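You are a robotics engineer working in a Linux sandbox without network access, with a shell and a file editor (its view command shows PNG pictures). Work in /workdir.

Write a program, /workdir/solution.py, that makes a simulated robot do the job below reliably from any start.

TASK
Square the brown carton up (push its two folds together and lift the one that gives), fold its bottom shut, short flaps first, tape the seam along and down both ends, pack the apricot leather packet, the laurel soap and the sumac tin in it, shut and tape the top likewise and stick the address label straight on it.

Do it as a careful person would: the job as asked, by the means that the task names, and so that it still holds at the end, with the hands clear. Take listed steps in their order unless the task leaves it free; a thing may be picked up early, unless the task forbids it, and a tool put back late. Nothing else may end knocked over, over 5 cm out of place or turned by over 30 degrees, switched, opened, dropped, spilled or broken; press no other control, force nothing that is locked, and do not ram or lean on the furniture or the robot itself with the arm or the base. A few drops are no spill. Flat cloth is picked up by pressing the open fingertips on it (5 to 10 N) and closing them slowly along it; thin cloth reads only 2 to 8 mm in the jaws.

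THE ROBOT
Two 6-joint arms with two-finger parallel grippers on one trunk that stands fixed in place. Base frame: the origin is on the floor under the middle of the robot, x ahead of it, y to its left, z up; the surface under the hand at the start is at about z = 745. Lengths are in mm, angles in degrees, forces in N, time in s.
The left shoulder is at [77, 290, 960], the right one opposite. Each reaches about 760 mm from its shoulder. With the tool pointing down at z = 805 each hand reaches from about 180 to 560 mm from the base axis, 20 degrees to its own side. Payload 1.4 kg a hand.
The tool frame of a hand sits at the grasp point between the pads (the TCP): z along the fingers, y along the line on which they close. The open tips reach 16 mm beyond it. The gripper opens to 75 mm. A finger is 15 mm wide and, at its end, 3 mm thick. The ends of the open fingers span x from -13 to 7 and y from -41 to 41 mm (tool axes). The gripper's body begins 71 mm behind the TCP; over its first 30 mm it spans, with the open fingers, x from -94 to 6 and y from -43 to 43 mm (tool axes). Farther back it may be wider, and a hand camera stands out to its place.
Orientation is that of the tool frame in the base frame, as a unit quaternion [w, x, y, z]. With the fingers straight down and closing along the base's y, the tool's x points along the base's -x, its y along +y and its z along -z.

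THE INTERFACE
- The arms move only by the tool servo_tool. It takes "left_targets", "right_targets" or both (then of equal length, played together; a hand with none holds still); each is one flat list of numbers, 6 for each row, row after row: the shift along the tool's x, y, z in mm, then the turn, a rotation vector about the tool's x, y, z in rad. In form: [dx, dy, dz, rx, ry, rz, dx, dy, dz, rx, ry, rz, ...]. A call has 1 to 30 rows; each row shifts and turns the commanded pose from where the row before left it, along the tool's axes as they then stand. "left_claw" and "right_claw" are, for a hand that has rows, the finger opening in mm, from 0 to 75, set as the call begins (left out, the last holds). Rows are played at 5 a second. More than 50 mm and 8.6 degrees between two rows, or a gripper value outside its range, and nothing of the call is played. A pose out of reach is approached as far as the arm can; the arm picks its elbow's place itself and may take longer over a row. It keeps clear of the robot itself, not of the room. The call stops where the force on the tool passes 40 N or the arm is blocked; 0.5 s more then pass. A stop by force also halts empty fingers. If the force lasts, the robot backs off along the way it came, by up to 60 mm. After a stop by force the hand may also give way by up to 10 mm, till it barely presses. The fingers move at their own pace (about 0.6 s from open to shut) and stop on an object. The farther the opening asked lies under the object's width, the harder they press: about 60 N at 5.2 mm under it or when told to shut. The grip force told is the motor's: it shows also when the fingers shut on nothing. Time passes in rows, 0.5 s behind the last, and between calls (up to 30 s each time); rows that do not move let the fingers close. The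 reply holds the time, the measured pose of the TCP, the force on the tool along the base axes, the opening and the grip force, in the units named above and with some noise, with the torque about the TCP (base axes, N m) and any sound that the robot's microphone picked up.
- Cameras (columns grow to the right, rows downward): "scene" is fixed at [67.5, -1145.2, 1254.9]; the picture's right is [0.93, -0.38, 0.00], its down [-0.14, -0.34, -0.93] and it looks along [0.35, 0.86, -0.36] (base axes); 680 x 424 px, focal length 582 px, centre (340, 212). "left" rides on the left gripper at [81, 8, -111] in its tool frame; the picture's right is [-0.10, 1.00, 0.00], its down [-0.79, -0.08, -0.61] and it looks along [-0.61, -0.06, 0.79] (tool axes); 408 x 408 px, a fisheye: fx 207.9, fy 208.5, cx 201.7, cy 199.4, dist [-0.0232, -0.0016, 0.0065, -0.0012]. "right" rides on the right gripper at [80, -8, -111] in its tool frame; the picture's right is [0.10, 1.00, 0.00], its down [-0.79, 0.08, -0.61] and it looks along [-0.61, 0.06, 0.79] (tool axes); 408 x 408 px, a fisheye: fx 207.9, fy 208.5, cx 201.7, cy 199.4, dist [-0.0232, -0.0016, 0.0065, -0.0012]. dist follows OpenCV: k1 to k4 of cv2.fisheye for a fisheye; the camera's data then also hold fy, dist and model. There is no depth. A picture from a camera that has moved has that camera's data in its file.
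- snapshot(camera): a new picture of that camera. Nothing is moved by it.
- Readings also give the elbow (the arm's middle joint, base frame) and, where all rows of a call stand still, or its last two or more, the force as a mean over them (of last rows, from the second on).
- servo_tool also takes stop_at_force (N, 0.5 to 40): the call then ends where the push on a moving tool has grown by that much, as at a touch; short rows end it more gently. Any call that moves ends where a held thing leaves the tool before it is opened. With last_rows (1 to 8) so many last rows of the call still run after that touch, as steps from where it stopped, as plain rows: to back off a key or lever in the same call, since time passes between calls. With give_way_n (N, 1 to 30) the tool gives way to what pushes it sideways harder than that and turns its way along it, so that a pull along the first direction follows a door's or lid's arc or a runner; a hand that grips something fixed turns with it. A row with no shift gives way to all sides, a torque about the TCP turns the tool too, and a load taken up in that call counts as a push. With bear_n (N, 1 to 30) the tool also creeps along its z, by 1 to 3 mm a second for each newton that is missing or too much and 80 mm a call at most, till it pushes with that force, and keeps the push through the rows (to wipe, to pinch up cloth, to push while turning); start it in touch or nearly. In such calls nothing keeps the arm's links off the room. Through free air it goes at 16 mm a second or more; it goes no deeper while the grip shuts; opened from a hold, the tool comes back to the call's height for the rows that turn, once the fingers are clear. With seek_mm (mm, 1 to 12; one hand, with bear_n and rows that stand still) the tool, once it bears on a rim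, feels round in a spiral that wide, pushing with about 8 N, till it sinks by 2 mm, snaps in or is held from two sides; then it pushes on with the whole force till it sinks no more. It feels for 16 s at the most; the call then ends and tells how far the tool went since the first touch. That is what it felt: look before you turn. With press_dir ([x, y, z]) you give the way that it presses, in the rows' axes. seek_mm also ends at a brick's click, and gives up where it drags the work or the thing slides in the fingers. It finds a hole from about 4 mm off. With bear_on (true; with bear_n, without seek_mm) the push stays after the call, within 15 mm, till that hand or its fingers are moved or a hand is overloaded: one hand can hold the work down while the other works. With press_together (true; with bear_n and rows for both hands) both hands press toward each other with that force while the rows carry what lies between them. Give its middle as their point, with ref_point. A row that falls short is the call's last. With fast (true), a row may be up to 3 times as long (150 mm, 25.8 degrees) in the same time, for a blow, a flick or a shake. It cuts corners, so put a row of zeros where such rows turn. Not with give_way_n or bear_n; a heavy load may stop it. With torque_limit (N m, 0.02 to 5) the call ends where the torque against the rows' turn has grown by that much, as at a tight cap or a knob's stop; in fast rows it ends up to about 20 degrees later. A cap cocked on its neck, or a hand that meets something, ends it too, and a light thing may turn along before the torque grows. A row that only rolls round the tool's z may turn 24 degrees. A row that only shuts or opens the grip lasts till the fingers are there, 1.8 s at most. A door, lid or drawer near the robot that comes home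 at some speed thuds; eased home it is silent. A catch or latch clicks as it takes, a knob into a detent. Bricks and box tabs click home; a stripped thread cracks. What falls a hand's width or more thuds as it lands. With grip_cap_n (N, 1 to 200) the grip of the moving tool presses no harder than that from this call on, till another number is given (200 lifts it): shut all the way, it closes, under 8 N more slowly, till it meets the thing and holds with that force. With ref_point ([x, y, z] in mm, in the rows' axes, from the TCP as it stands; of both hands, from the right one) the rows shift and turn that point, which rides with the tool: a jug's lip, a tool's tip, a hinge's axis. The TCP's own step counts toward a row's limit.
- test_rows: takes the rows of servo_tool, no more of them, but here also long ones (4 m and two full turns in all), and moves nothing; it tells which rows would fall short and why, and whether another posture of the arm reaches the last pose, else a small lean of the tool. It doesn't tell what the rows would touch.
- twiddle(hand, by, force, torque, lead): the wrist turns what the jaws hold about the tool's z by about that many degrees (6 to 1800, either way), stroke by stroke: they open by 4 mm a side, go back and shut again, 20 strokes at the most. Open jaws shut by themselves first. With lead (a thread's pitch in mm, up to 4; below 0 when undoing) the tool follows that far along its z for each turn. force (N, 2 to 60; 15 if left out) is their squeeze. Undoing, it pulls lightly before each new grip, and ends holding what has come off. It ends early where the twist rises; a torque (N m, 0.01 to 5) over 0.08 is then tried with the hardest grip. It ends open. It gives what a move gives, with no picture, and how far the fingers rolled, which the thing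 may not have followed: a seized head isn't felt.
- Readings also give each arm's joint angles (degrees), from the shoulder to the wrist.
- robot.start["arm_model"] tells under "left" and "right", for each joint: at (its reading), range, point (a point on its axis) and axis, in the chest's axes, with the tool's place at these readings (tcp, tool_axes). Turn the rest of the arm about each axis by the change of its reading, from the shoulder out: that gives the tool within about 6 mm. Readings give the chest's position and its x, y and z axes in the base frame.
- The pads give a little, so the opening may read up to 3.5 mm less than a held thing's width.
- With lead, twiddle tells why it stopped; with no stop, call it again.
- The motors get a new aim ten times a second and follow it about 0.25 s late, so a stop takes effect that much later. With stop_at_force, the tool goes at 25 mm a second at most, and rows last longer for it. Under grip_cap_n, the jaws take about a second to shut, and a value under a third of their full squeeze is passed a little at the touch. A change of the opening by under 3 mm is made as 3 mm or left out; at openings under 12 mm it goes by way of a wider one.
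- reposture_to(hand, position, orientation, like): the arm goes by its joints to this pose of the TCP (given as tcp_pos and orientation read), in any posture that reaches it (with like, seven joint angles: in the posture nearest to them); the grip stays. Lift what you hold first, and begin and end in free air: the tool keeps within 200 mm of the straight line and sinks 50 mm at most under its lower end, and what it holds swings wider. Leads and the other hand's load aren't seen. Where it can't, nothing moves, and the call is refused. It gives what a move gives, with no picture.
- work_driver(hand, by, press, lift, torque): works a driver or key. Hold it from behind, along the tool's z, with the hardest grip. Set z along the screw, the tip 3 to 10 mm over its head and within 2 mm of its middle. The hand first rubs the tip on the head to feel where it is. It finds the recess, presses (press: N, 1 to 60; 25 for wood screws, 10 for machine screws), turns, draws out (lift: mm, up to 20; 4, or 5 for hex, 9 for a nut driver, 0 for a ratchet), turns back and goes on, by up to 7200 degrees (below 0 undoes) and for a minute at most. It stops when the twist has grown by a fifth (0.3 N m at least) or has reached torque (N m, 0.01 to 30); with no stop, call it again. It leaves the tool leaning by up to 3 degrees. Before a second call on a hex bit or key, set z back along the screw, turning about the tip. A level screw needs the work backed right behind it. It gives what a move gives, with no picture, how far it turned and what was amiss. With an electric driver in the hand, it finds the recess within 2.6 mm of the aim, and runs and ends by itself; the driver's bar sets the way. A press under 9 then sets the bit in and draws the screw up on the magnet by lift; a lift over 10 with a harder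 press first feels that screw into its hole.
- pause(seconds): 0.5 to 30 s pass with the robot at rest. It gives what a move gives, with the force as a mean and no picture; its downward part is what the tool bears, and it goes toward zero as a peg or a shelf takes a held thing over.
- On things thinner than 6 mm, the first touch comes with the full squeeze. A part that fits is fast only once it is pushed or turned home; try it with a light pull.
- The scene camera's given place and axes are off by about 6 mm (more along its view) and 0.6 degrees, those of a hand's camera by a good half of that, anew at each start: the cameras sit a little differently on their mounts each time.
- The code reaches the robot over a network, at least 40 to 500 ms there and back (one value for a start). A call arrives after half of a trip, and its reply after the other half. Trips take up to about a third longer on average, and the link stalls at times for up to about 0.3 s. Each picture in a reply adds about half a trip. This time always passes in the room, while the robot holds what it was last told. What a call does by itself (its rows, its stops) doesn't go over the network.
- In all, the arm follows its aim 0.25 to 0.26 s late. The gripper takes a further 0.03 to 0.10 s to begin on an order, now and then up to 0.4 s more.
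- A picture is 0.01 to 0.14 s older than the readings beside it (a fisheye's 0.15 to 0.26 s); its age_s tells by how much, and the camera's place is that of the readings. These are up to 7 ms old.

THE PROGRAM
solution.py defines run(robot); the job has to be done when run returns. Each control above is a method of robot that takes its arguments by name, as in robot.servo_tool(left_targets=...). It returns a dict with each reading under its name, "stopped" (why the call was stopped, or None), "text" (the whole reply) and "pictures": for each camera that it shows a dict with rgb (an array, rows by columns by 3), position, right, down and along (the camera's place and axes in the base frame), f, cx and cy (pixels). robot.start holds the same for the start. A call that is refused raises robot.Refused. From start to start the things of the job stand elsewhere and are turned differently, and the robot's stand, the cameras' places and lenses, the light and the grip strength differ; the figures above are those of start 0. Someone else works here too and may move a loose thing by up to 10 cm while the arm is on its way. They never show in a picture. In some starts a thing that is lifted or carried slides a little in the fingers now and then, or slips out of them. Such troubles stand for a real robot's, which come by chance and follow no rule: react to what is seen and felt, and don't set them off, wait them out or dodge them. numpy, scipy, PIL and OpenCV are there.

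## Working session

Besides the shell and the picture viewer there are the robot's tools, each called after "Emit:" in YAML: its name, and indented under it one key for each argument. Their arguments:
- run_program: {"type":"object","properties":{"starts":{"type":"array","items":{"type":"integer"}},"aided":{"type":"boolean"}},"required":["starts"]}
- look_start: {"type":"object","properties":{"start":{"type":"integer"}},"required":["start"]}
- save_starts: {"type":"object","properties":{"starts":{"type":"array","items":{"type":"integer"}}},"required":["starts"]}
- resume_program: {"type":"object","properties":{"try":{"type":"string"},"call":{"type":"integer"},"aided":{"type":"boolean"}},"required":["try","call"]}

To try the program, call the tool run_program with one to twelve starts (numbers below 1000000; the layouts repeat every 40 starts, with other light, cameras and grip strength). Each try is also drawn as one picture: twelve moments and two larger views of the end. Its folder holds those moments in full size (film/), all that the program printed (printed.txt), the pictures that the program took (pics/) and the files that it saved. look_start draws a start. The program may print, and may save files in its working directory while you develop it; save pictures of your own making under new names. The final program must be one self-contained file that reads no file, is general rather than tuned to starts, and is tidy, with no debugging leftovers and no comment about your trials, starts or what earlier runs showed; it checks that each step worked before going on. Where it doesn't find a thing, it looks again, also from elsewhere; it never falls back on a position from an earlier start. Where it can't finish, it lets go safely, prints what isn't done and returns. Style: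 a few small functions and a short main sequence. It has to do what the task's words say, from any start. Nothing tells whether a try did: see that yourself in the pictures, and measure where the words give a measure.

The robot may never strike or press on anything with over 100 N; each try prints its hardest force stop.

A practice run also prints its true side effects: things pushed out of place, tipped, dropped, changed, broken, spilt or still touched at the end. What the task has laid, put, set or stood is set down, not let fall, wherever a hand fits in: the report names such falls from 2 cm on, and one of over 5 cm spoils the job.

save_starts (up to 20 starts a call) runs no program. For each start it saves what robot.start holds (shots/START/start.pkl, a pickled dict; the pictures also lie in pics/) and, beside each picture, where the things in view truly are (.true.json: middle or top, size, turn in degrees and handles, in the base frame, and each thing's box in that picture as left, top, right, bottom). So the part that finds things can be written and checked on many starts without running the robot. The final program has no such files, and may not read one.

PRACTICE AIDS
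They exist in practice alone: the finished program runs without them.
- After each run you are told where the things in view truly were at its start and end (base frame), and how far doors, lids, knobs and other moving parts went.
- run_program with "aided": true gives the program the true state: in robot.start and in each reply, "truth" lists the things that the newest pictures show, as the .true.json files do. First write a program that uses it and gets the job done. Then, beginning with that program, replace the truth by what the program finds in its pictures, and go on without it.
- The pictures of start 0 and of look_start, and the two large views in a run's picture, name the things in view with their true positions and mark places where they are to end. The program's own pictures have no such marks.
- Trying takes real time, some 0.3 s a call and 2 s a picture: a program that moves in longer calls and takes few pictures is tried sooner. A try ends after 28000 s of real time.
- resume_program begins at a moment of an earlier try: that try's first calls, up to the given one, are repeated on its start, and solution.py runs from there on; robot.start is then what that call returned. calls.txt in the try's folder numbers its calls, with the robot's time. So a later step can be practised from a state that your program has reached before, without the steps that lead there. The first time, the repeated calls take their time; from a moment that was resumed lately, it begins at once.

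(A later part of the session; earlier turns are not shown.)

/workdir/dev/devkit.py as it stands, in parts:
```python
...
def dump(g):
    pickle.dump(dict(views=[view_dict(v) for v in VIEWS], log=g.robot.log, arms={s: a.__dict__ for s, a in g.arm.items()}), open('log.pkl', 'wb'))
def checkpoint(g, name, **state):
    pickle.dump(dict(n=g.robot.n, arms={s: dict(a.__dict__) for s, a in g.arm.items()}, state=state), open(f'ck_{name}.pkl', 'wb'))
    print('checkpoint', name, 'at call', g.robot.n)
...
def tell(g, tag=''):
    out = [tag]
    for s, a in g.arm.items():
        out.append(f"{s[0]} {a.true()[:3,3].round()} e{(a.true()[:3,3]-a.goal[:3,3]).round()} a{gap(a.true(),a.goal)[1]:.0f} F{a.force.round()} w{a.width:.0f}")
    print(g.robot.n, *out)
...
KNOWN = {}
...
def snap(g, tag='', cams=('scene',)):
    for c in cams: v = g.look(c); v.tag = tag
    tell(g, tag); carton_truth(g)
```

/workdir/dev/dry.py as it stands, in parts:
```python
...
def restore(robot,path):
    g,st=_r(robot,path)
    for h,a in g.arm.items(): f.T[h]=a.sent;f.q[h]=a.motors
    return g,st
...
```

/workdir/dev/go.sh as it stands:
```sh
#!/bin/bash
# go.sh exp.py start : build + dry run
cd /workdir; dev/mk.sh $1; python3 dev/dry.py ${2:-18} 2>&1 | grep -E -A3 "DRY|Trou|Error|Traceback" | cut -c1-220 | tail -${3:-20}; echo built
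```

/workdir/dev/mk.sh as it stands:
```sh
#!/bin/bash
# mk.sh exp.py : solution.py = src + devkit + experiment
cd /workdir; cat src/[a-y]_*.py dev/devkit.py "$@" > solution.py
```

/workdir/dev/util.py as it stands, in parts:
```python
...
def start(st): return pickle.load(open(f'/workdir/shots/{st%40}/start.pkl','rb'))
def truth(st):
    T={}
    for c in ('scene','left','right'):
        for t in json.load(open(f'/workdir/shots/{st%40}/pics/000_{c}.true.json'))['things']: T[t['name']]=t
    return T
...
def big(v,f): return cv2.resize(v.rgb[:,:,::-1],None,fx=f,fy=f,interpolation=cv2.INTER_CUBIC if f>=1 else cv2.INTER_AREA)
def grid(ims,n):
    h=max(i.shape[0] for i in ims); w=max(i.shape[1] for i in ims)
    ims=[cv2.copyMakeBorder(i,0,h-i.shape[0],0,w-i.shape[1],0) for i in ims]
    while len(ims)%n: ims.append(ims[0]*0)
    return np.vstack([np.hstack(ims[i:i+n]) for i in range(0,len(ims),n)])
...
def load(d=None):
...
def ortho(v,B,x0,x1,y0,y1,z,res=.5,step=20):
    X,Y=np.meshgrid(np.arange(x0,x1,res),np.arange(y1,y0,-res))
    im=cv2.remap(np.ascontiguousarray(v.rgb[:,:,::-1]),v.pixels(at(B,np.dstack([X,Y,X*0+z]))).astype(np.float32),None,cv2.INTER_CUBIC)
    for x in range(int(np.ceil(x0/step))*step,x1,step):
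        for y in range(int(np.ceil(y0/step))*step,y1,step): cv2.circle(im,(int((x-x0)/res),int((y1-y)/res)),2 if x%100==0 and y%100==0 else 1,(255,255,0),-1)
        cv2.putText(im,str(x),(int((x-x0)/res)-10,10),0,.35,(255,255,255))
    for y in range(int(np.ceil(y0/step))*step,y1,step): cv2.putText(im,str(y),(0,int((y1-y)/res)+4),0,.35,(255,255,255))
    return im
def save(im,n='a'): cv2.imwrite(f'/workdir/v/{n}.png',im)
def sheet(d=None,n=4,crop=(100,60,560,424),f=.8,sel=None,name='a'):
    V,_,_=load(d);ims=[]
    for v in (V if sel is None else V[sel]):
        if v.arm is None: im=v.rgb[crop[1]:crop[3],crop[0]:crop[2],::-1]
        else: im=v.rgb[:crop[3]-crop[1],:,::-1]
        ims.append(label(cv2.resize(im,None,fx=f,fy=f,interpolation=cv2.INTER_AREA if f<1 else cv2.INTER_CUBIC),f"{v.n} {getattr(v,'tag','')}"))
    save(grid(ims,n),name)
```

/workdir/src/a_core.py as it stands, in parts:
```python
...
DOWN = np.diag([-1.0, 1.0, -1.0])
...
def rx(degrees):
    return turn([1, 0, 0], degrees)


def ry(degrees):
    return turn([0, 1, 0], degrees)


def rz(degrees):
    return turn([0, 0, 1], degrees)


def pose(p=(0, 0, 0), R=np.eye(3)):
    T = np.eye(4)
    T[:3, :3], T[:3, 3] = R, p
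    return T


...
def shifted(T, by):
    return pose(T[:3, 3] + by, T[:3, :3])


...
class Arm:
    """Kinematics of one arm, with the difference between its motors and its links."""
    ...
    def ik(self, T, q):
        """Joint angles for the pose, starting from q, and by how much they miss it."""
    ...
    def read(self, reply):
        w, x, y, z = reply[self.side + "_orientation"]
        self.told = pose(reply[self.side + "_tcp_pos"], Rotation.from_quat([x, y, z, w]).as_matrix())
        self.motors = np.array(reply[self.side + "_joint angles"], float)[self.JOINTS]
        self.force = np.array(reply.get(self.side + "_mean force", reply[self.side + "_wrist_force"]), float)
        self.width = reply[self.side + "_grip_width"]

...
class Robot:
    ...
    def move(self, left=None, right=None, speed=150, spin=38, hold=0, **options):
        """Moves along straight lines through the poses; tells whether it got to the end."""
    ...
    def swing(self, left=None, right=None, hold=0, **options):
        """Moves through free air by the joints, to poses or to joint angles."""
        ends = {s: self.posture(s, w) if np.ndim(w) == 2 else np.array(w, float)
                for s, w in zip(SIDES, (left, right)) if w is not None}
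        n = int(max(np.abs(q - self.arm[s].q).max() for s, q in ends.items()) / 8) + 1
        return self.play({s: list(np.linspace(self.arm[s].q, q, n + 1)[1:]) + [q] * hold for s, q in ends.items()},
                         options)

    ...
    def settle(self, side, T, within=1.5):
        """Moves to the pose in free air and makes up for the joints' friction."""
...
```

View /workdir/v/a.png

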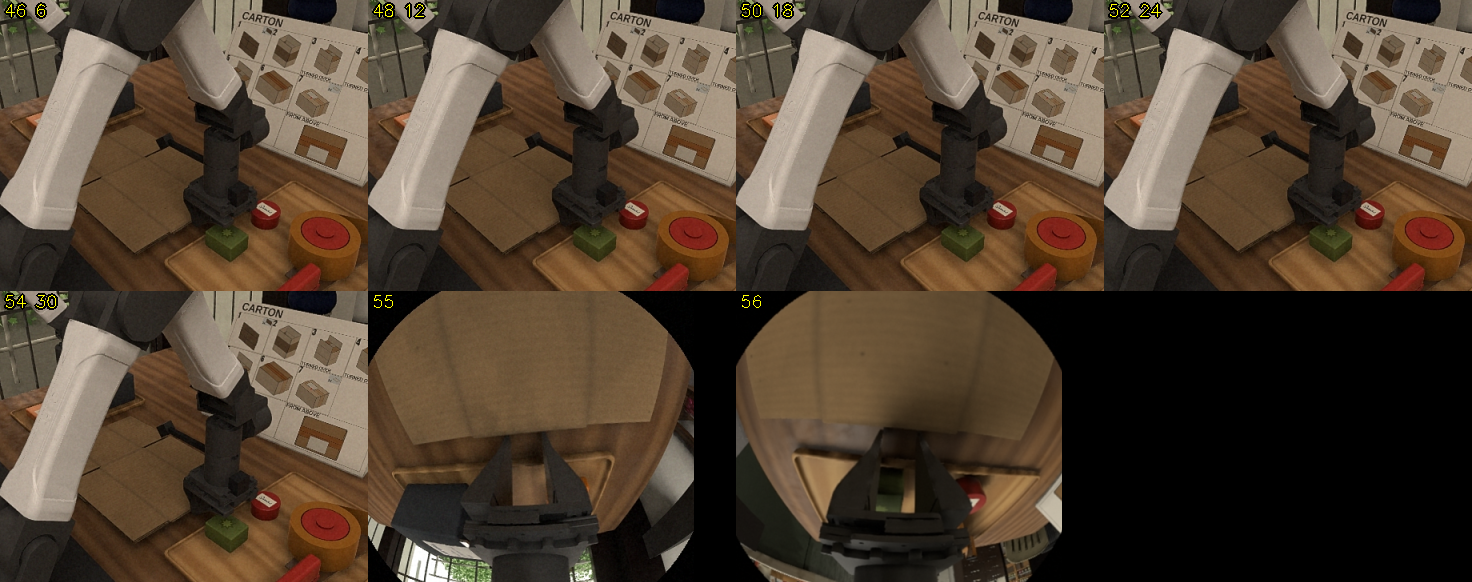

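```bash
cd /workdir/dev; python3 -c "
from util import *
T=truth(18)
for k,t in T.items():
    if 'wall' in k or 'bottom' in k or k=='brown carton': print({a:b for a,b in t.items() if a not in ('box',)})
print(sorted(set((truth(s).get('brown carton left wall') or {}).get('now') or 0 for s in range(40))))
V,_,_=load('008')
for v in V:
    if v.arm and v.n in (11,12): print(v.n,v.name)
ims=[big(v,1.4) for v in V if v.arm][6:8]
save(grid(ims,2))
"
```

```text
{'name': 'brown carton back bottom flap', 'centre': [356.0, -148.0, 756.0], 'handles': [[326.0, -183.0, 756.0]], 'moves': 'turns', 'axis': [0.0, -1.0, 0.0], 'pivot': [394.0, -148.0, 756.0], 'now': 0.0, 'shut_open': [90.0, 0.0]}
{'name': 'brown carton left bottom flap', 'centre': [360.0, 37.0, 753.0], 'handles': [[330.0, 14.0, 754.0]], 'moves': 'turns', 'axis': [0.0, -1.0, 0.03], 'pivot': [398.0, 37.0, 753.0], 'now': 0.0, 'shut_open': [90.0, 0.0]}
{'name': 'brown carton right bottom flap', 'centre': [360.0, -183.0, 749.0], 'handles': [[330.0, -159.0, 749.0]], 'moves': 'turns', 'axis': [0.0, 1.0, -0.03], 'pivot': [398.0, -183.0, 749.0], 'now': -0.0, 'shut_open': [90.0, 0.0]}
{'name': 'brown carton front bottom flap', 'centre': [356.0, 2.0, 747.0], 'handles': [[327.0, 38.0, 747.0]], 'moves': 'turns', 'axis': [0.0, 1.0, 0.0], 'pivot': [394.0, 2.0, 747.0], 'now': 0.0, 'shut_open': [90.0, 0.0]}
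{'name': 'brown carton back wall', 'centre': [450.0, -148.0, 756.0], 'moves': 'turns', 'axis': [-1.0, 0.0, 0.0], 'pivot': [450.0, -258.0, 754.0], 'now': 178.0, 'shut_open': [90.0, 0.0]}
{'name': 'brown carton left wall', 'centre': [450.0, 37.0, 753.0], 'moves': 'turns', 'axis': [-1.0, 0.0, 0.0], 'pivot': [450.0, -38.0, 754.0], 'now': 2.0, 'shut_open': [90.0, 0.0]}
[0, 2.0]
11 left
12 right
```

View /workdir/v/a.png

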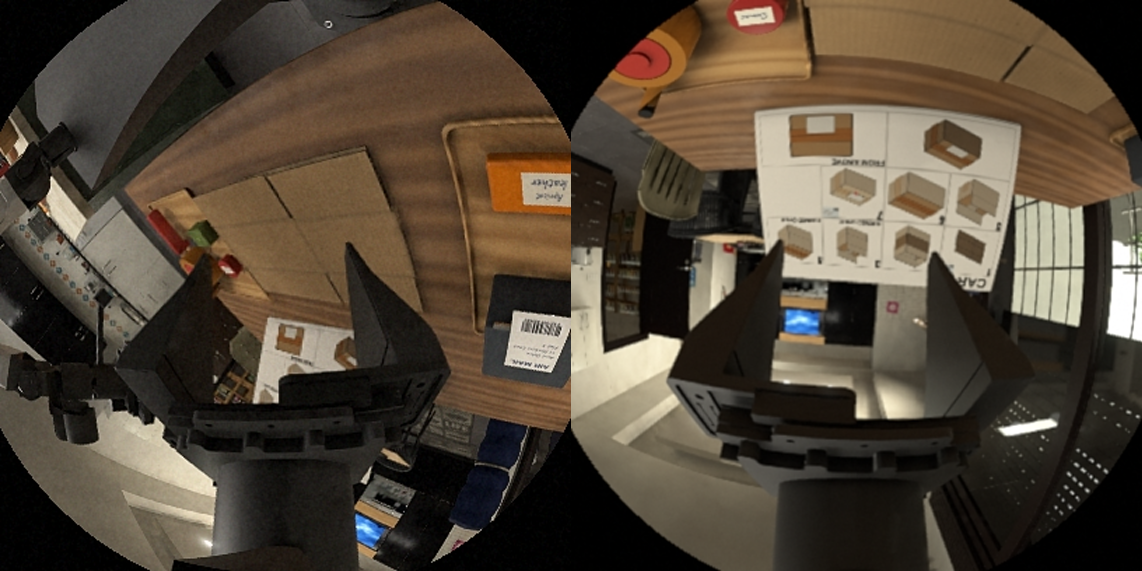

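```bash
cd /workdir; cat > dev/e9.py <<'E'
def tip(p, R, x=4.0, y=0.0):
    return pose(np.asarray(p, float) - R @ [x, y, 16], R)
def run(robot):
    g, st = restore(robot, '/workdir/runs/016_start18/ck_folds.pkl'); C = st['C'] + [-35, 0, 0]
    H = ('scene',)
    try:
        RL, RR = rx(-30) @ DOWN, rx(-12) @ rz(-90) @ DOWN
        g.move(left=shifted(g.arm['left'].goal, [-35, 0, 50]), right=shifted(g.arm['right'].goal, [0, 0, 50]), left_push=[0,0,0], right_push=[0,0,0])
        g.move(left=tip(C + [0, 122, 50], RL, -1, 26), right=tip(C + [0, -274, 50], RR), left_claw=50, right_claw=20)
        g.move(left=tip(C + [0, 122, -4], RL, -1, 26), right=tip(C + [0, -274, 0], RR), left_push=[0, 0, -4], right_push=[0, 0, -3], speed=40); tell(g)
        for S in (6, 12, 18, 24, 30, 35):
            g.move(left=tip(C + [0, 110, -4], RL, -1, 26), right=tip(C + [0, -258, 0 if S < 10 else 6], RR), left_push=[0, -S, -5], right_push=[0, S, -2 if S < 10 else 2], hold=5); snap(g, S, H)
            if KNOWN['brown carton left wall']['now'] > 10: break
        snap(g, '', ('left', 'right'))
    finally: dump(g)
E
dev/go.sh dev/e9.py
```

```text
built
```

Emit:
resume_program:
  try: "016_start18"
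  call: 44
  aided: true

```text
start 18: the program ran to its end; ended at 74 s after 17 calls; force stops 0; side effects: parcel left is still touched; picture: runs/017_start18/film.png
truly, at the start (base frame, mm): apricot leather packet middle [364.0, 280.0, 760.0], turned -90.0 degrees; brown carton inside top [400.0, 2.0, 823.0], turned -90.0 degrees; laurel soap middle [399.0, -300.0, 766.0], turned -88.0 degrees; sumac tin middle [499.0, -301.0, 763.0], turned -92.0 degrees; address label middle [502.0, 279.0, 825.0], turned -90.0 degrees; brown carton back bottom flap middle [356.0, -148.0, 756.0], turned to 0.0 degrees (shut 90.0, open 0.0); brown carton left bottom flap middle [360.0, 37.0, 753.0], turned to 0.0 degrees (shut 90.0, open 0.0); brown carton right bottom flap middle [360.0, -183.0, 749.0], turned to -0.0 degrees (shut 90.0, open 0.0); brown carton front bottom flap middle [356.0, 2.0, 747.0], turned to 0.0 degrees (shut 90.0, open 0.0); brown carton back wall middle [450.0, -148.0, 756.0], turned to 178.0 degrees (shut 90.0, open 0.0); brown carton left wall middle [450.0, 37.0, 753.0], turned to 2.0 degrees (shut 90.0, open 0.0); label tray middle [459.0, 279.0, 751.0], turned -90.0 degrees; brown carton left top flap middle [540.0, 37.0, 753.0], turned to 0.0 degrees (shut 90.0, open 0.0); brown carton back top flap middle [544.0, -148.0, 756.0], turned to 0.0 degrees (shut 90.0, open 0.0); brown carton right top flap middle [540.0, -183.0, 749.0], turned to -0.0 degrees (shut 90.0, open 0.0); label feeder middle [535.0, 279.0, 787.0], turned -90.0 degrees
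truly, at the end (base frame, mm): brown carton middle [403.0, 51.0, 747.0], turned -90.0 degrees; apricot leather packet middle [364.0, 280.0, 760.0], turned -90.0 degrees; brown carton inside top [354.0, 50.0, 823.0], turned -90.0 degrees; laurel soap middle [399.0, -300.0, 766.0], turned -88.0 degrees; sumac tin middle [499.0, -301.0, 763.0], turned -92.0 degrees; address label middle [502.0, 279.0, 825.0], turned -90.0 degrees; brown carton left wall middle [403.0, 86.0, 753.0], turned to 2.0 degrees (shut 90.0, open 0.0); brown carton right wall middle [404.0, -135.0, 749.0], turned to 2.0 degrees (shut 90.0, open 0.0); brown carton left bottom flap middle [313.0, 85.0, 753.0], turned to 0.0 degrees (shut 90.0, open 0.0); brown carton right bottom flap middle [315.0, -135.0, 749.0], turned to -0.0 degrees (shut 90.0, open 0.0); brown carton back wall middle [404.0, -99.0, 756.0], turned to 178.0 degrees (shut 90.0, open 0.0); brown carton front bottom flap middle [310.0, 50.0, 747.0], turned to 0.0 degrees (shut 90.0, open 0.0); brown carton back bottom flap middle [310.0, -100.0, 756.0], turned to 0.0 degrees (shut 90.0, open 0.0); brown carton left top flap middle [493.0, 86.0, 753.0], turned to 0.0 degrees (shut 90.0, open 0.0); brown carton right top flap middle [494.0, -134.0, 749.0], turned to -0.0 degrees (shut 90.0, open 0.0); label tray middle [459.0, 279.0, 751.0], turned -90.0 degrees
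truly, parts that move: brown carton back bottom flap turns from 90 (shut) to 0 (open) degrees: 0 at the start, 0 to 0 on the way, 0 at the end; brown carton left bottom flap turns from 90 (shut) to 0 (open) degrees: 0 at the start, 0 to 0 on the way, 0 at the end; brown carton right bottom flap turns from 90 (shut) to 0 (open) degrees: -0 at the start, -0 to -0 on the way, -0 at the end; brown carton front bottom flap turns from 90 (shut) to 0 (open) degrees: 0 at the start, 0 to 0 on the way, 0 at the end; brown carton back wall turns from 90 (shut) to 0 (open) degrees: 178 at the start, 178 to 178 on the way, 178 at the end; brown carton left wall turns from 90 (shut) to 0 (open) degrees: 2 at the start, 2 to 2 on the way, 2 at the end; brown carton left top flap turns from 90 (shut) to 0 (open) degrees: 0 at the start, 0 to 0 on the way, 0 at the end; brown carton back top flap turns from 90 (shut) to 0 (open) degrees: 0 at the start, 0 to 0 on the way, 0 at the end
47  l [367. 150. 768.] e[-3.  5.  1.] a2 F[-1. -0.  9.] w50 r [ 365. -239.  759.] e[-6. -2. -3.] a1 F[ 1. -0. -0.] w20
49 6 l [369. 138. 769.] e[-1.  5.  2.] a1 F[-2.  7.  5.] w50 r [ 368. -215.  759.] e[-3.  6. -2.] a2 F[ 4. -5.  0.] w20
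     B178 Bb0 C[407  51 747]y-90t0 Fb0 L2 Lb0 Lt0 R2 Rb-0 Rt-0
51 12 l [369. 136. 770.] e[-1.  4.  2.] a1 F[-0. 12.  6.] w51 r [ 370. -213.  770.] e[-1.  9.  3.] a2 F[  0. -11.   0.] w20
     B178 Bb0 C[408  51 750]y-90t2 Fb0 Ft0 L2 Lb0 Lt0 R2 Rb-0 Rt-0
53 18 l [369. 135. 770.] e[-1.  2.  2.] a1 F[ 2. 17.  6.] w51 r [ 370. -211.  772.] e[-1. 11.  5.] a3 F[  1. -16.   3.] w20
     B178 Bb0 C[408  52 750]y-90t2 Fb0 Ft0 L2 Lb0 Lt0 R2 Rb-0 Rt-0
55 24 l [370. 132. 771.] e[-0. -0.  4.] a1 F[ 3. 22.  2.] w52 r [ 369. -209.  776.] e[-2. 12.  8.] a4 F[ -4. -22.   1.] w20
     B178 Bb0 C[407  52 751]y-90t2 Fb0 Ft0 L2 Lb0 Lt0 R2 Rb-0 Rt-0
57 30 l [368. 132. 771.] e[-2. -1.  4.] a1 F[ 3. 28.  6.] w52 r [ 368. -207.  777.] e[-3. 15. 10.] a4 F[ -1. -26.   1.] w20
     B178 Bb0 C[406  52 752]y-90t3 Fb0 Ft0 L2 Lb0 Lt0 R2 Rb-0 Rt-0
  call 58 STOP stopped in row 5 (right hand): the arm was blocked (hand on something outside); the commanded pose is now the measured one
59 35 l [367. 148. 769.] e[0. 0. 0.] a0 F[ 0.  0. -1.] w50 r [ 362. -225.  778.] e[0. 0. 0.] a0 F[-0. -2.  2.] w20
     B178 Bb0 C[404  53 747]y-90t0 Fb0 L2 Lb0 Lt0 R2 Rb-0 Rt-0
61  l [367. 148. 769.] e[0. 0. 0.] a0 F[ 0.  0. -1.] w50 r [ 362. -225.  778.] e[0. 0. 0.] a0 F[-0. -2.  2.] w20
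     B178 Bb0 Bt0 C[403  51 747]y-90t0 Fb0 L2 Lb0 Lt0 R2 Rb-0
```

```bash
cd /workdir; cat > dev/e9.py <<'E'
def tip(p, R, x=4.0, y=0.0):
    return pose(np.asarray(p, float) - R @ [x, y, 16], R)
def run(robot):
    g, st = restore(robot, '/workdir/runs/016_start18/ck_folds.pkl'); C = st['C']
    H = ('scene', 'left')
    try:
        RR = rx(45) @ DOWN
        g.move(left=shifted(g.arm['left'].goal, [0, 0, 70]), right=shifted(g.arm['right'].goal, [0, 0, 70]), left_push=[0,0,0], right_push=[0,0,0])
        g.move(left=tip(C + [142, 30, 40], DOWN), right=tip(C + [0, -275, 70], RR, -1, -31), left_claw=70, right_claw=60)
        g.settle('left', tip(C + [142, 30, 5], DOWN)); tell(g)
        g.move(left=tip(C + [90, 30, 1], DOWN), speed=40); snap(g, 'pulled', H)
        g.move(left=tip(C + [80, 30, -2], DOWN), left_push=[0, 0, -16], speed=10); snap(g, 'pinned', H)
        t = KNOWN['brown carton back wall']['centre']
        C = np.array([t[0], t[1] + 150, 745.]); print(C)
        g.move(right=tip(C + [50, -275, 20], RR, -1, -31))
        g.move(right=tip(C + [50, -275, 0], RR, -1, -31), right_push=[0, 0, -2], speed=30)
        g.move(right=tip(C + [50, -252, 0], RR, -1, -31), right_push=[0, 1, -2], speed=20); snap(g, 'under', H)
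        checkpoint(g, 'under', C=C)
        for h in (12, 25, 45):
            g.move(right=tip(C + [50, -250 + h / 3, h], RR, -1, -31), right_push=[0, 1, 2], speed=20); snap(g, h, H)
    finally: dump(g)
E
dev/go.sh dev/e9.py
```

```text
Traceback (most recent call last):
  File "/workdir/dev/dry.py", line 32, in <module>
    os.chdir('/tmp'); ns['run'](f)
                      ~~~~~~~~~^^^
--
Trouble: the left hand cannot reach [518.  89. 807.]
built
```

```bash
cd /workdir/dev; python3 -c "
from util import *
a=Arm(start(18),'left'); print(a.range, a.point[0])
for z in (760,800,860,920,980,1040,1100):
    row=[]
    for tilt in (-15,0,10,20,30,45,60,75,90):
        ok=[]
        q=np.array([0,20,90,50,90,0.])
        for r in range(60,800,10):
            q2,m=a.ik(pose([60+r,300,z],ry(-tilt)@DOWN),q if ok else np.array([0,20,90,50,90,0.]))
            if m<1: ok.append(r); q=q2
        row.append(f'{tilt}:{min(ok)}-{max(ok)}' if ok else f'{tilt}:-')
    print(z,*row)
"
```

```text
[[-148.  173.]
 [ -88.  118.]
 [   2.  175.]
 [ -88.   88.]
 [   2.  178.]
 [-118.  118.]] [ 60.  300.  -40.9]
760 -15:60-420 0:70-490 10:110-530 20:150-570 30:200-610 45:260-670 60:330-720 75:470-740 90:590-750
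800 -15:60-410 0:60-480 10:70-520 20:120-570 30:170-610 45:250-670 60:310-720 75:440-750 90:580-760
860 -15:60-380 0:60-460 10:60-510 20:60-550 30:70-600 45:140-660 60:290-720 75:340-750 90:530-770
920 -15:60-330 0:60-430 10:60-490 20:60-530 30:60-580 45:110-650 60:180-700 75:320-750 90:450-770
980 -15:- 0:80-370 10:70-440 20:60-500 30:60-550 45:60-620 60:140-690 75:210-740 90:340-770
1040 -15:- 0:- 10:150-360 20:110-450 30:80-510 45:60-590 60:70-660 75:170-720 90:230-760
1100 -15:- 0:- 10:- 20:220-340 30:140-450 45:80-540 60:60-620 75:100-690 90:190-740
```

```bash
cd /workdir; python3 - <<'E'
s=open('dev/e9.py').read()
s=s.replace("left=tip(C + [142, 30, 40], DOWN)","left=tip(C + [142, 30, 40], ry(-18) @ DOWN)").replace("tip(C + [142, 30, 5], DOWN)","tip(C + [142, 30, 5], ry(-18) @ DOWN)")
s=s.replace("C + [90, 30, 1]","C + [65, 30, 1]").replace("C + [80, 30, -2]","C + [55, 30, -2]")
open('dev/e9.py','w').write(s)
E
dev/go.sh dev/e9.py
```

```text
built
```

Emit:
resume_program:
  try: "016_start18"
  call: 44
  aided: true

```text
start 18: the program ran to its end; ended at 78 s after 25 calls; force stops 0; side effects: none; picture: runs/018_start18/film.png
truly, at the start (base frame, mm): apricot leather packet middle [364.0, 280.0, 760.0], turned -90.0 degrees; brown carton inside top [400.0, 2.0, 823.0], turned -90.0 degrees; laurel soap middle [399.0, -300.0, 766.0], turned -88.0 degrees; sumac tin middle [499.0, -301.0, 763.0], turned -92.0 degrees; address label middle [502.0, 279.0, 825.0], turned -90.0 degrees; brown carton back bottom flap middle [356.0, -148.0, 756.0], turned to 0.0 degrees (shut 90.0, open 0.0); brown carton left bottom flap middle [360.0, 37.0, 753.0], turned to 0.0 degrees (shut 90.0, open 0.0); brown carton right bottom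 flap middle [360.0, -183.0, 749.0], turned to -0.0 degrees (shut 90.0, open 0.0); brown carton front bottom flap middle [356.0, 2.0, 747.0], turned to 0.0 degrees (shut 90.0, open 0.0); brown carton back wall middle [450.0, -148.0, 756.0], turned to 178.0 degrees (shut 90.0, open 0.0); brown carton left wall middle [450.0, 37.0, 753.0], turned to 2.0 degrees (shut 90.0, open 0.0); label tray middle [459.0, 279.0, 751.0], turned -90.0 degrees; brown carton left top flap middle [540.0, 37.0, 753.0], turned to 0.0 degrees (shut 90.0, open 0.0); brown carton back top flap middle [544.0, -148.0, 756.0], turned to 0.0 degrees (shut 90.0, open 0.0); brown carton right top flap middle [540.0, -183.0, 749.0], turned to -0.0 degrees (shut 90.0, open 0.0); label feeder middle [535.0, 279.0, 787.0], turned -90.0 degrees
truly, at the end (base frame, mm): brown carton middle [348.0, 40.0, 747.0], turned -79.0 degrees; apricot leather packet middle [364.0, 280.0, 760.0], turned -90.0 degrees; brown carton inside top [300.0, 31.0, 823.0], turned -79.0 degrees; laurel soap middle [399.0, -300.0, 766.0], turned -88.0 degrees; sumac tin middle [499.0, -294.0, 763.0], turned -96.0 degrees; address label middle [502.0, 279.0, 825.0], turned -90.0 degrees; brown carton front top flap middle [441.0, 58.0, 747.0], turned to 0.4 degrees (shut 90.0, open 0.0); brown carton left top flap middle [430.0, 92.0, 754.0], turned to -0.4 degrees (shut 90.0, open 0.0); brown carton right top flap middle [471.0, -125.0, 750.0], turned to 0.3 degrees (shut 90.0, open 0.0); brown carton right wall middle [383.0, -142.0, 749.0], turned to 2.0 degrees (shut 90.0, open 0.0); brown carton back top flap middle [468.0, -90.0, 756.0], turned to 0.1 degrees (shut 90.0, open 0.0); brown carton back wall middle [376.0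, -107.0, 756.0], turned to 178.0 degrees (shut 90.0, open 0.0); brown carton left wall middle [342.0, 75.0, 753.0], turned to 2.0 degrees (shut 90.0, open 0.0); brown carton right bottom flap middle [294.0, -158.0, 750.0], turned to 0.3 degrees (shut 90.0, open 0.0); brown carton back bottom flap middle [284.0, -124.0, 756.0], turned to -0.2 degrees (shut 90.0, open 0.0); label tray middle [459.0, 279.0, 751.0], turned -90.0 degrees
truly, parts that move: brown carton back bottom flap turns from 90 (shut) to 0 (open) degrees: 0 at the start, -0.2 to 0 on the way, -0.2 at the end; brown carton left bottom flap turns from 90 (shut) to 0 (open) degrees: 0 at the start, 0 to 0 on the way, 0 at the end; brown carton right bottom flap turns from 90 (shut) to 0 (open) degrees: -0 at the start, -0 to 0.3 on the way, 0.3 at the end; brown carton front bottom flap turns from 90 (shut) to 0 (open) degrees: 0 at the start, 0 to 0 on the way, 0 at the end; brown carton back wall turns from 90 (shut) to 0 (open) degrees: 178 at the start, 178 to 178 on the way, 178 at the end; brown carton left wall turns from 90 (shut) to 0 (open) degrees: 2 at the start, 2 to 2 on the way, 2 at the end; brown carton left top flap turns from 90 (shut) to 0 (open) degrees: 0 at the start, -0.4 to 1.3 on the way, -0.4 at the end; brown carton back top flap turns from 90 (shut) to 0 (open) degrees: 0 at the start, 0 to 0.1 on the way, 0.1 at the end
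49  l [548.  67. 765.] e[-0.  3.  1.] a0 F[-5.  2.  2.] w70 r [ 406. -227.  849.] e[1. 0. 1.] a0 F[-2.  0. -1.] w60
52 pulled l [482.  68. 766.] e[7. 1. 4.] a2 F[ 2. -1.  2.] w70 r [ 406. -227.  849.] e[ 1. -0.  1.] a0 F[-2.  1.  0.] w60
     B178 Bb0 Bt0 Ft-0 L2 Lt0 R2 Rb-0 Rt-0
55 pinned l [476.  70. 756.] e[11.  3. -3.] a2 F[ 8. -0. 13.] w70 r [ 406. -227.  849.] e[1. 0. 1.] a0 F[-2.  1.  1.] w60
     B178 Bb0 Bt0 C[356  29 747]y-79t0 Ft-0 L2 Lt0 R2 Rb-0 Rt-0
[384.  32. 745.]
60 under l [476.  70. 756.] e[11.  3. -3.] a2 F[ 2.  2. 15.] w70 r [ 436. -210.  777.] e[ 3. -1. -1.] a1 F[ 5. -3.  2.] w60
     B178 Bb0 Bt0 C[356  29 747]y-79t0 Ft-0 L2 Lt0 R2 Rb-0 Rt-0
checkpoint under at call 60
63 12 l [476.  70. 756.] e[11.  3. -3.] a2 F[ 4.  1. 15.] w70 r [ 434. -209.  783.] e[ 1. -5. -8.] a1 F[-6. -2. -2.] w60
     B178 Bb0 Bt0 C[356  30 752]y-79t2 Ft-1 L2 Lt1 R2 Rb-0 Rt-0
66 25 l [478.  71. 756.] e[13.  3. -3.] a3 F[ 2.  2. 13.] w70 r [ 436. -208.  796.] e[ 3. -9. -7.] a1 F[ 1. -4. -4.] w60
     B178 Bb0 Bt0 Ft-1 L2 Lt1 R2 Rb-0 Rt-0
69 45 l [478.  71. 753.] e[13.  4. -6.] a3 F[ 3.  1. 15.] w70 r [ 433. -189.  825.] e[0. 3. 2.] a1 F[ 2. -0. -1.] w60
     B178 Bb-0 Bt0 C[348  40 747]y-79t0 Ft0 L2 Lt-0 R2 Rb0 Rt0
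```

```bash
cd /workdir/dev; python3 -c "from util import *; sheet()"
```

```text
(no output)
```

View /workdir/v/a.png

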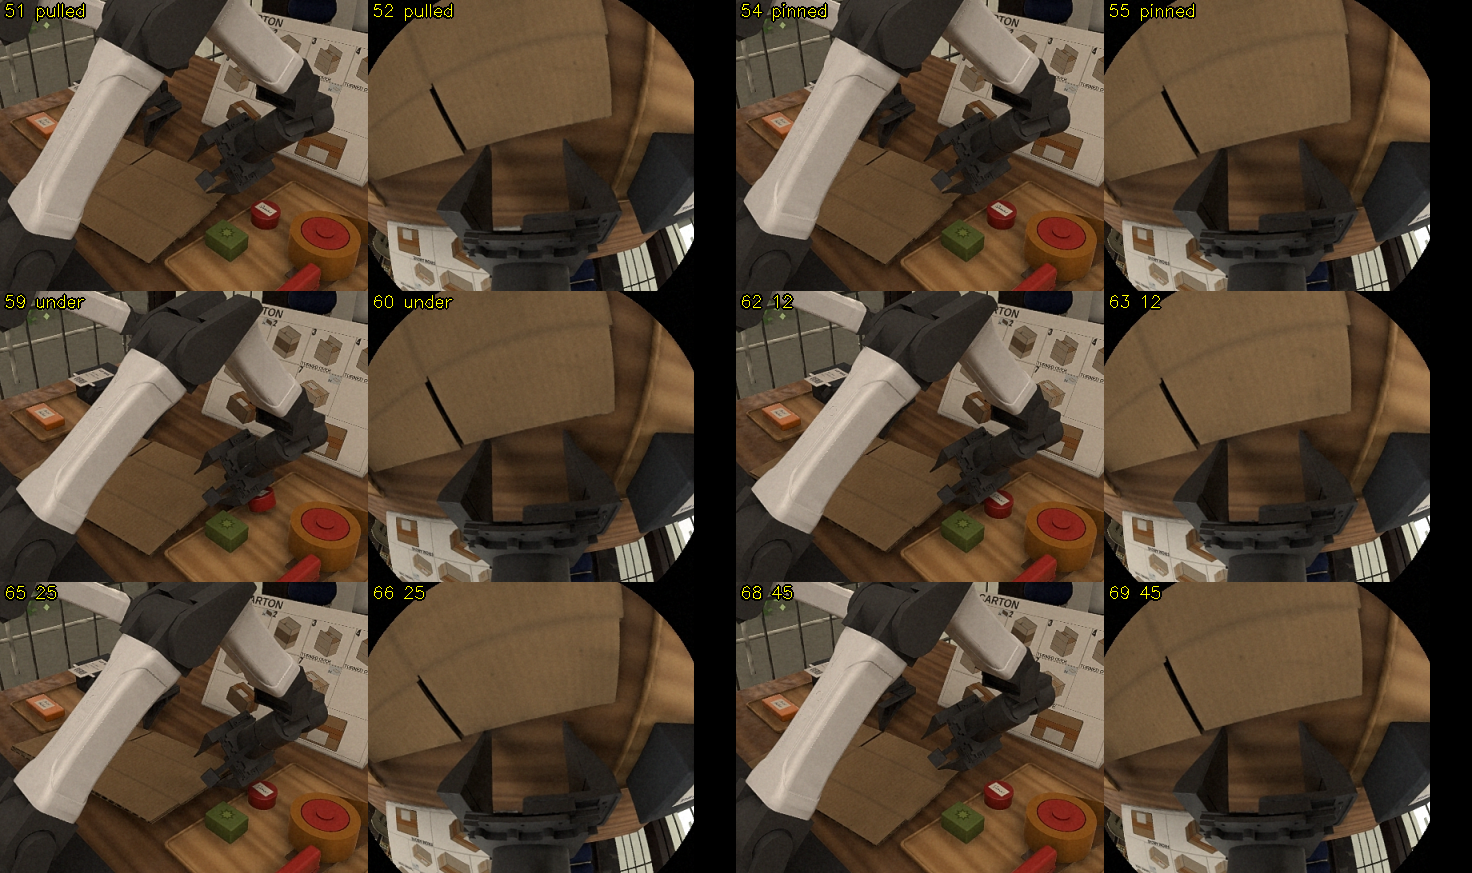

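```bash
cd /workdir/dev; python3 -c "
from util import *
V,_,_=load('018')
v=V[3]; B=pose([356,29,0],rz(-79))
a=ortho(v,B,-120,90,20,150,757,.25,10)
V,_,_=load('015'); b=big(V[3],4)[300:820,150:750]
save(np.hstack([a,b]))
"
```

```text
(no output)
```

View /workdir/v/a.png

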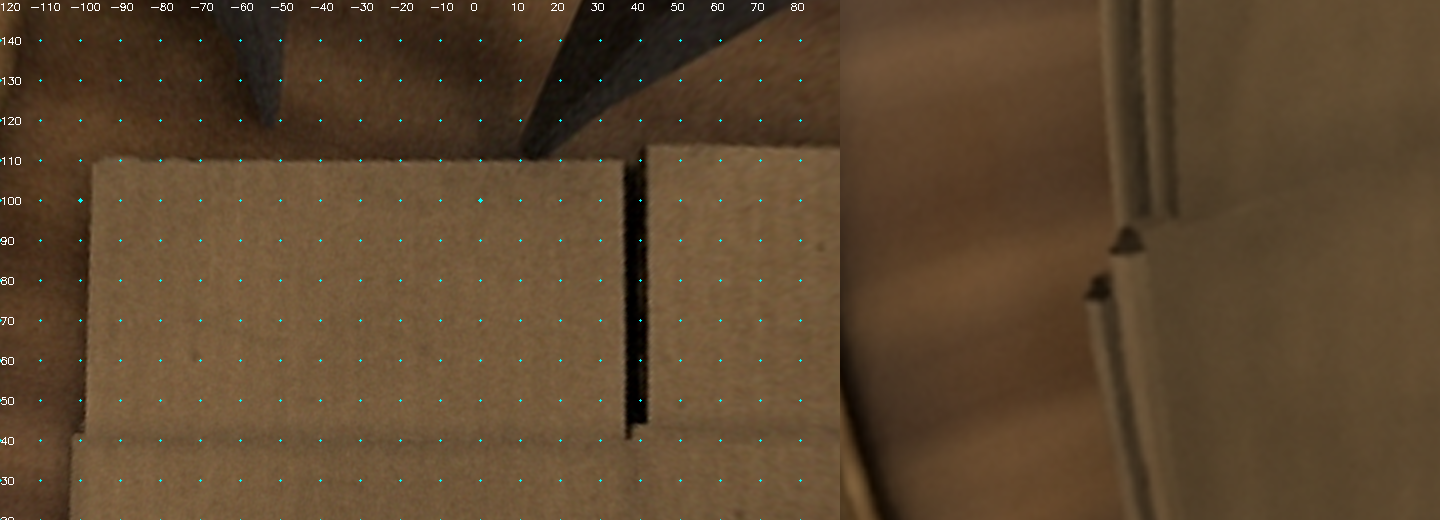

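```bash
cd /workdir; cat > dev/e9.py <<'E'
def tip(p, R, x=-1.0, y=0.0):
    return pose(np.asarray(p, float) - R @ [x, y, 16], R)
def run(robot):
    g, st = restore(robot, '/workdir/runs/016_start18/ck_folds.pkl'); C = st['C']
    H = ('scene', 'left')
    try:
        RR = rx(40) @ DOWN
        RL = rz(-35) @ ry(-48) @ rz(-90) @ DOWN
        g.move(left=shifted(g.arm['left'].goal, [0, 0, 90]), right=shifted(g.arm['right'].goal, [0, 0, 70]), left_push=[0,0,0], right_push=[0,0,0])
        g.swing(left=tip(C + [-145, -130, 70], RL), right=tip(C + [0, -190, 60], DOWN), left_claw=0, right_claw=60)
        g.move(left=tip(C + [-145, -130, -1], RL), right=tip(C + [0, -190, 12], DOWN), left_push=[0, 0, -3], right_push=[0, 0, -14], speed=50); snap(g, 'down', H)
        g.move(left=tip(C + [-125, -130, -1], RL), left_push=[3, 0, -2], speed=20); snap(g, 'in', H)
        g.move(left=tip(C + [-120, -130, 15], RL), left_push=[3, 0, 2], speed=20); snap(g, 'up', H)
        g.move(left=tip(C + [-100, -110, 25], RL), left_push=[2, 0, 0], speed=30); snap(g, 'up', H)
        g.move(left=[tip(C + [-100, -75, 18], RL), tip(C + [-100, -75, 2], RL)], left_push=[0, 0, 0], speed=30)
        g.move(left=tip(C + [-100, -75, 2], RL), left_push=[0, 0, -15], hold=3); snap(g, 'pinned', H)
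        g.move(right=tip(C + [0, -190, 60], DOWN), right_push=[0, 0, 0])
        g.move(right=tip(C + [-45, -275, 40], RR, -1, -31))
        g.move(right=tip(C + [-45, -275, 0], RR, -1, -31), right_push=[0, 0, -2], speed=30)
        g.move(right=tip(C + [-45, -255, 0], RR, -1, -31), right_push=[0, 4, -2], speed=20); tell(g)
        checkpoint(g, 'under', C=C)
        for th in (8, 16, 30):
            a = np.radians(th)
            g.move(right=tip(C + [-45, -105 - 150 * np.cos(a), 150 * np.sin(a) - 5], RR, -1, -31), right_push=[0, 4, 2], speed=30); snap(g, th, H[:1])
        g.move(right=shifted(g.arm['right'].goal, [0, -50, 20]), right_push=[0, 0, 0], speed=50, hold=5); snap(g, 'released', H[:1])
    finally: dump(g)
E
dev/go.sh dev/e9.py
```

```text
built
```

Emit:
resume_program:
  try: "016_start18"
  call: 44
  aided: true

```text
start 18: the program ran to its end; ended at 90 s after 31 calls; force stops 0; side effects: none; picture: runs/019_start18/film.png
truly, at the start (base frame, mm): apricot leather packet middle [364.0, 280.0, 760.0], turned -90.0 degrees; brown carton inside top [400.0, 2.0, 823.0], turned -90.0 degrees; laurel soap middle [399.0, -300.0, 766.0], turned -88.0 degrees; sumac tin middle [499.0, -301.0, 763.0], turned -92.0 degrees; address label middle [502.0, 279.0, 825.0], turned -90.0 degrees; brown carton back bottom flap middle [356.0, -148.0, 756.0], turned to 0.0 degrees (shut 90.0, open 0.0); brown carton left bottom flap middle [360.0, 37.0, 753.0], turned to 0.0 degrees (shut 90.0, open 0.0); brown carton right bottom flap middle [360.0, -183.0, 749.0], turned to -0.0 degrees (shut 90.0, open 0.0); brown carton front bottom flap middle [356.0, 2.0, 747.0], turned to 0.0 degrees (shut 90.0, open 0.0); brown carton back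 wall middle [450.0, -148.0, 756.0], turned to 178.0 degrees (shut 90.0, open 0.0); brown carton left wall middle [450.0, 37.0, 753.0], turned to 2.0 degrees (shut 90.0, open 0.0); label tray middle [459.0, 279.0, 751.0], turned -90.0 degrees; brown carton left top flap middle [540.0, 37.0, 753.0], turned to 0.0 degrees (shut 90.0, open 0.0); brown carton back top flap middle [544.0, -148.0, 756.0], turned to 0.0 degrees (shut 90.0, open 0.0); brown carton right top flap middle [540.0, -183.0, 749.0], turned to -0.0 degrees (shut 90.0, open 0.0); label feeder middle [535.0, 279.0, 787.0], turned -90.0 degrees
truly, at the end (base frame, mm): apricot leather packet middle [364.0, 280.0, 760.0], turned -90.0 degrees; brown carton inside top [364.0, 58.0, 823.0], turned -93.0 degrees; laurel soap middle [398.0, -298.0, 766.0], turned -88.0 degrees; sumac tin middle [499.0, -301.0, 763.0], turned -92.0 degrees; address label middle [502.0, 279.0, 825.0], turned -90.0 degrees; brown carton back bottom flap middle [312.0, -90.0, 756.0], turned to 0.0 degrees (shut 90.0, open 0.0); brown carton front bottom flap middle [320.0, 60.0, 747.0], turned to 0.0 degrees (shut 90.0, open 0.0); brown carton right bottom flap middle [314.0, -125.0, 749.0], turned to 0.0 degrees (shut 90.0, open 0.0); brown carton left bottom flap middle [325.0, 95.0, 753.0], turned to 0.0 degrees (shut 90.0, open 0.0); brown carton back wall middle [406.0, -95.0, 756.0], turned to 178.0 degrees (shut 90.0, open 0.0); brown carton right wall middle [404.0, -130.0, 749.0], turned to 2.0 degrees (shut 90.0, open 0.0); brown carton left wall middle [415.0, 90.0, 753.0], turned to 2.0 degrees (shut 90.0, open 0.0); brown carton right top flap middle [494.0, -134.0, 749.0], turned to 0.0 degrees (shut 90.0,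 open 0.0); brown carton back top flap middle [500.0, -99.0, 756.0], turned to 0.0 degrees (shut 90.0, open 0.0); brown carton front top flap middle [507.0, 50.0, 747.0], turned to 0.0 degrees (shut 90.0, open 0.0); tape gun tray middle [461.0, -385.0, 751.0], turned -92.0 degrees
truly, parts that move: brown carton back bottom flap turns from 90 (shut) to 0 (open) degrees: 0 at the start, 0 to 0 on the way, 0 at the end; brown carton left bottom flap turns from 90 (shut) to 0 (open) degrees: 0 at the start, 0 to 0 on the way, 0 at the end; brown carton right bottom flap turns from 90 (shut) to 0 (open) degrees: -0 at the start, -0 to -0 on the way, 0 at the end; brown carton front bottom flap turns from 90 (shut) to 0 (open) degrees: 0 at the start, 0 to 0 on the way, 0 at the end; brown carton back wall turns from 90 (shut) to 0 (open) degrees: 178 at the start, 178 to 178 on the way, 178 at the end; brown carton left wall turns from 90 (shut) to 0 (open) degrees: 2 at the start, 2 to 2 on the way, 2 at the end; brown carton left top flap turns from 90 (shut) to 0 (open) degrees: 0 at the start, 0 to 0 on the way, 0 at the end; brown carton back top flap turns from 90 (shut) to 0 (open) degrees: 0 at the start, 0 to 0 on the way, 0 at the end
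 robot's body; short by 9.0 mm and 5.0 degrees)"]
  call 48 STOP ["left hand out of reach, approached as far as the arm can: row 1 (row 1: the arm would meet the robot's body; short by 10.0 mm and 2.0 degrees)"]
50 down l [272. -66. 817.] e[0. 0. 0.] a0 F[ 1. -0.  1.] w0 r [ 403. -158.  812.] e[0. 0. 0.] a0 F[-0. -1.  1.] w60
     B178 Bb0 Bt0 Fb0 Ft0 L2 Lb0 Lt0 R2 Rb-0 Rt-0
  call 51 STOP ["left hand out of reach, approached as far as the arm can: row 1 (row 1: the arm would meet the robot's body; short by 4.0 mm and 1.0 degrees)"]
53 in l [272. -66. 817.] e[0. 0. 0.] a0 F[ 0. -0. -0.] w0 r [ 403. -159.  812.] e[ 0. -0.  0.] a0 F[0. 0. 1.] w60
     B178 Bb0 Bt0 Fb0 Ft0 L2 Lb0 Lt0 R2 Rb-0 Rt-0
  call 54 STOP ["left hand out of reach, approached as far as the arm can: row 1 (row 1: the arm would meet the robot's body; short by 3.0 mm and 1.0 degrees)"]
56 up l [272. -66. 817.] e[0. 0. 0.] a0 F[-0. -0.  2.] w0 r [ 403. -159.  812.] e[-0. -0.  0.] a0 F[-0. -0.  1.] w60
     B178 Bb0 Bt0 Fb0 Ft0 L2 Lb0 Lt0 R2 Rb-0 Rt-0
59 up l [303. -63. 785.] e[6. 2. 4.] a2 F[-2. -1.  4.] w0 r [ 403. -159.  812.] e[-0. -0.  0.] a0 F[-0.  0. -0.] w60
     B178 Bb0 Bt0 Fb0 Ft0 L2 Lb0 Lt0 R2 Rb-0 Rt-0
  call 60 STOP ["left hand out of reach, approached as far as the arm can: row 7 (row 7: the arm would meet the robot's body; short by 6.0 mm and 0.0 degrees)"]
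  call 61 STOP ["left hand out of reach, approached as far as the arm can: row 1 (row 1: the arm would meet the robot's body; short by 31.0 mm and 4.0 degrees)"]
63 pinned l [299. -28. 771.] e[0. 0. 0.] a0 F[-1. -1. -1.] w0 r [ 403. -159.  812.] e[-0. -0.  0.] a0 F[ 0. -1.  1.] w60
     B178 Bb0 Bt0 Fb0 Ft0 L2 Lb0 Lt0 R2 Rb-0 Rt-0
67  l [299. -28. 771.] e[0. 0. 0.] a0 F[-0. -1. -1.] w0 r [ 356. -198.  778.] e[-4.  7.  1.] a2 F[-6.  2.  3.] w60
checkpoint under at call 67
69 8 l [299. -28. 771.] e[0. 0. 0.] a0 F[ 0. -1. -0.] w0 r [ 358. -190.  800.] e[-2. 13.  7.] a4 F[-0.  1. -1.] w60
     B178 Bb0 Bt0 Fb0 Ft0 L2 Lb0 Lt0 R2 Rb0 Rt0
71 16 l [299. -28. 771.] e[0. 0. 0.] a0 F[ 0. -1. -1.] w0 r [ 358. -185.  820.] e[-2. 14.  7.] a4 F[-1.  0. -1.] w60
     B178 Bb0 Bt0 Fb0 Ft0 L2 Lb0 Lt0 R2 Rb0 Rt0
73 30 l [299. -28. 771.] e[0. 0. 0.] a0 F[-0. -1. -1.] w0 r [ 360. -171.  855.] e[-0. 13.  8.] a4 F[-1. -1. -2.] w60
     B178 Bb0 Bt0 Fb0 Ft0 L2 Lb0 Lt0 R2 Rb0 Rt0
75 released l [299. -28. 771.] e[0. 0. 0.] a0 F[ 0. -1. -0.] w0 r [ 360. -233.  867.] e[-0.  1.  0.] a1 F[-1. -0.  0.] w60
     B178 Bb0 Bt0 Fb0 Ft0 L2 Lb0 Lt0 R2 Rb0 Rt0
```

```bash
cd /workdir/dev; python3 -c "from util import *; sheet()"
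```

```text
(no output)
```

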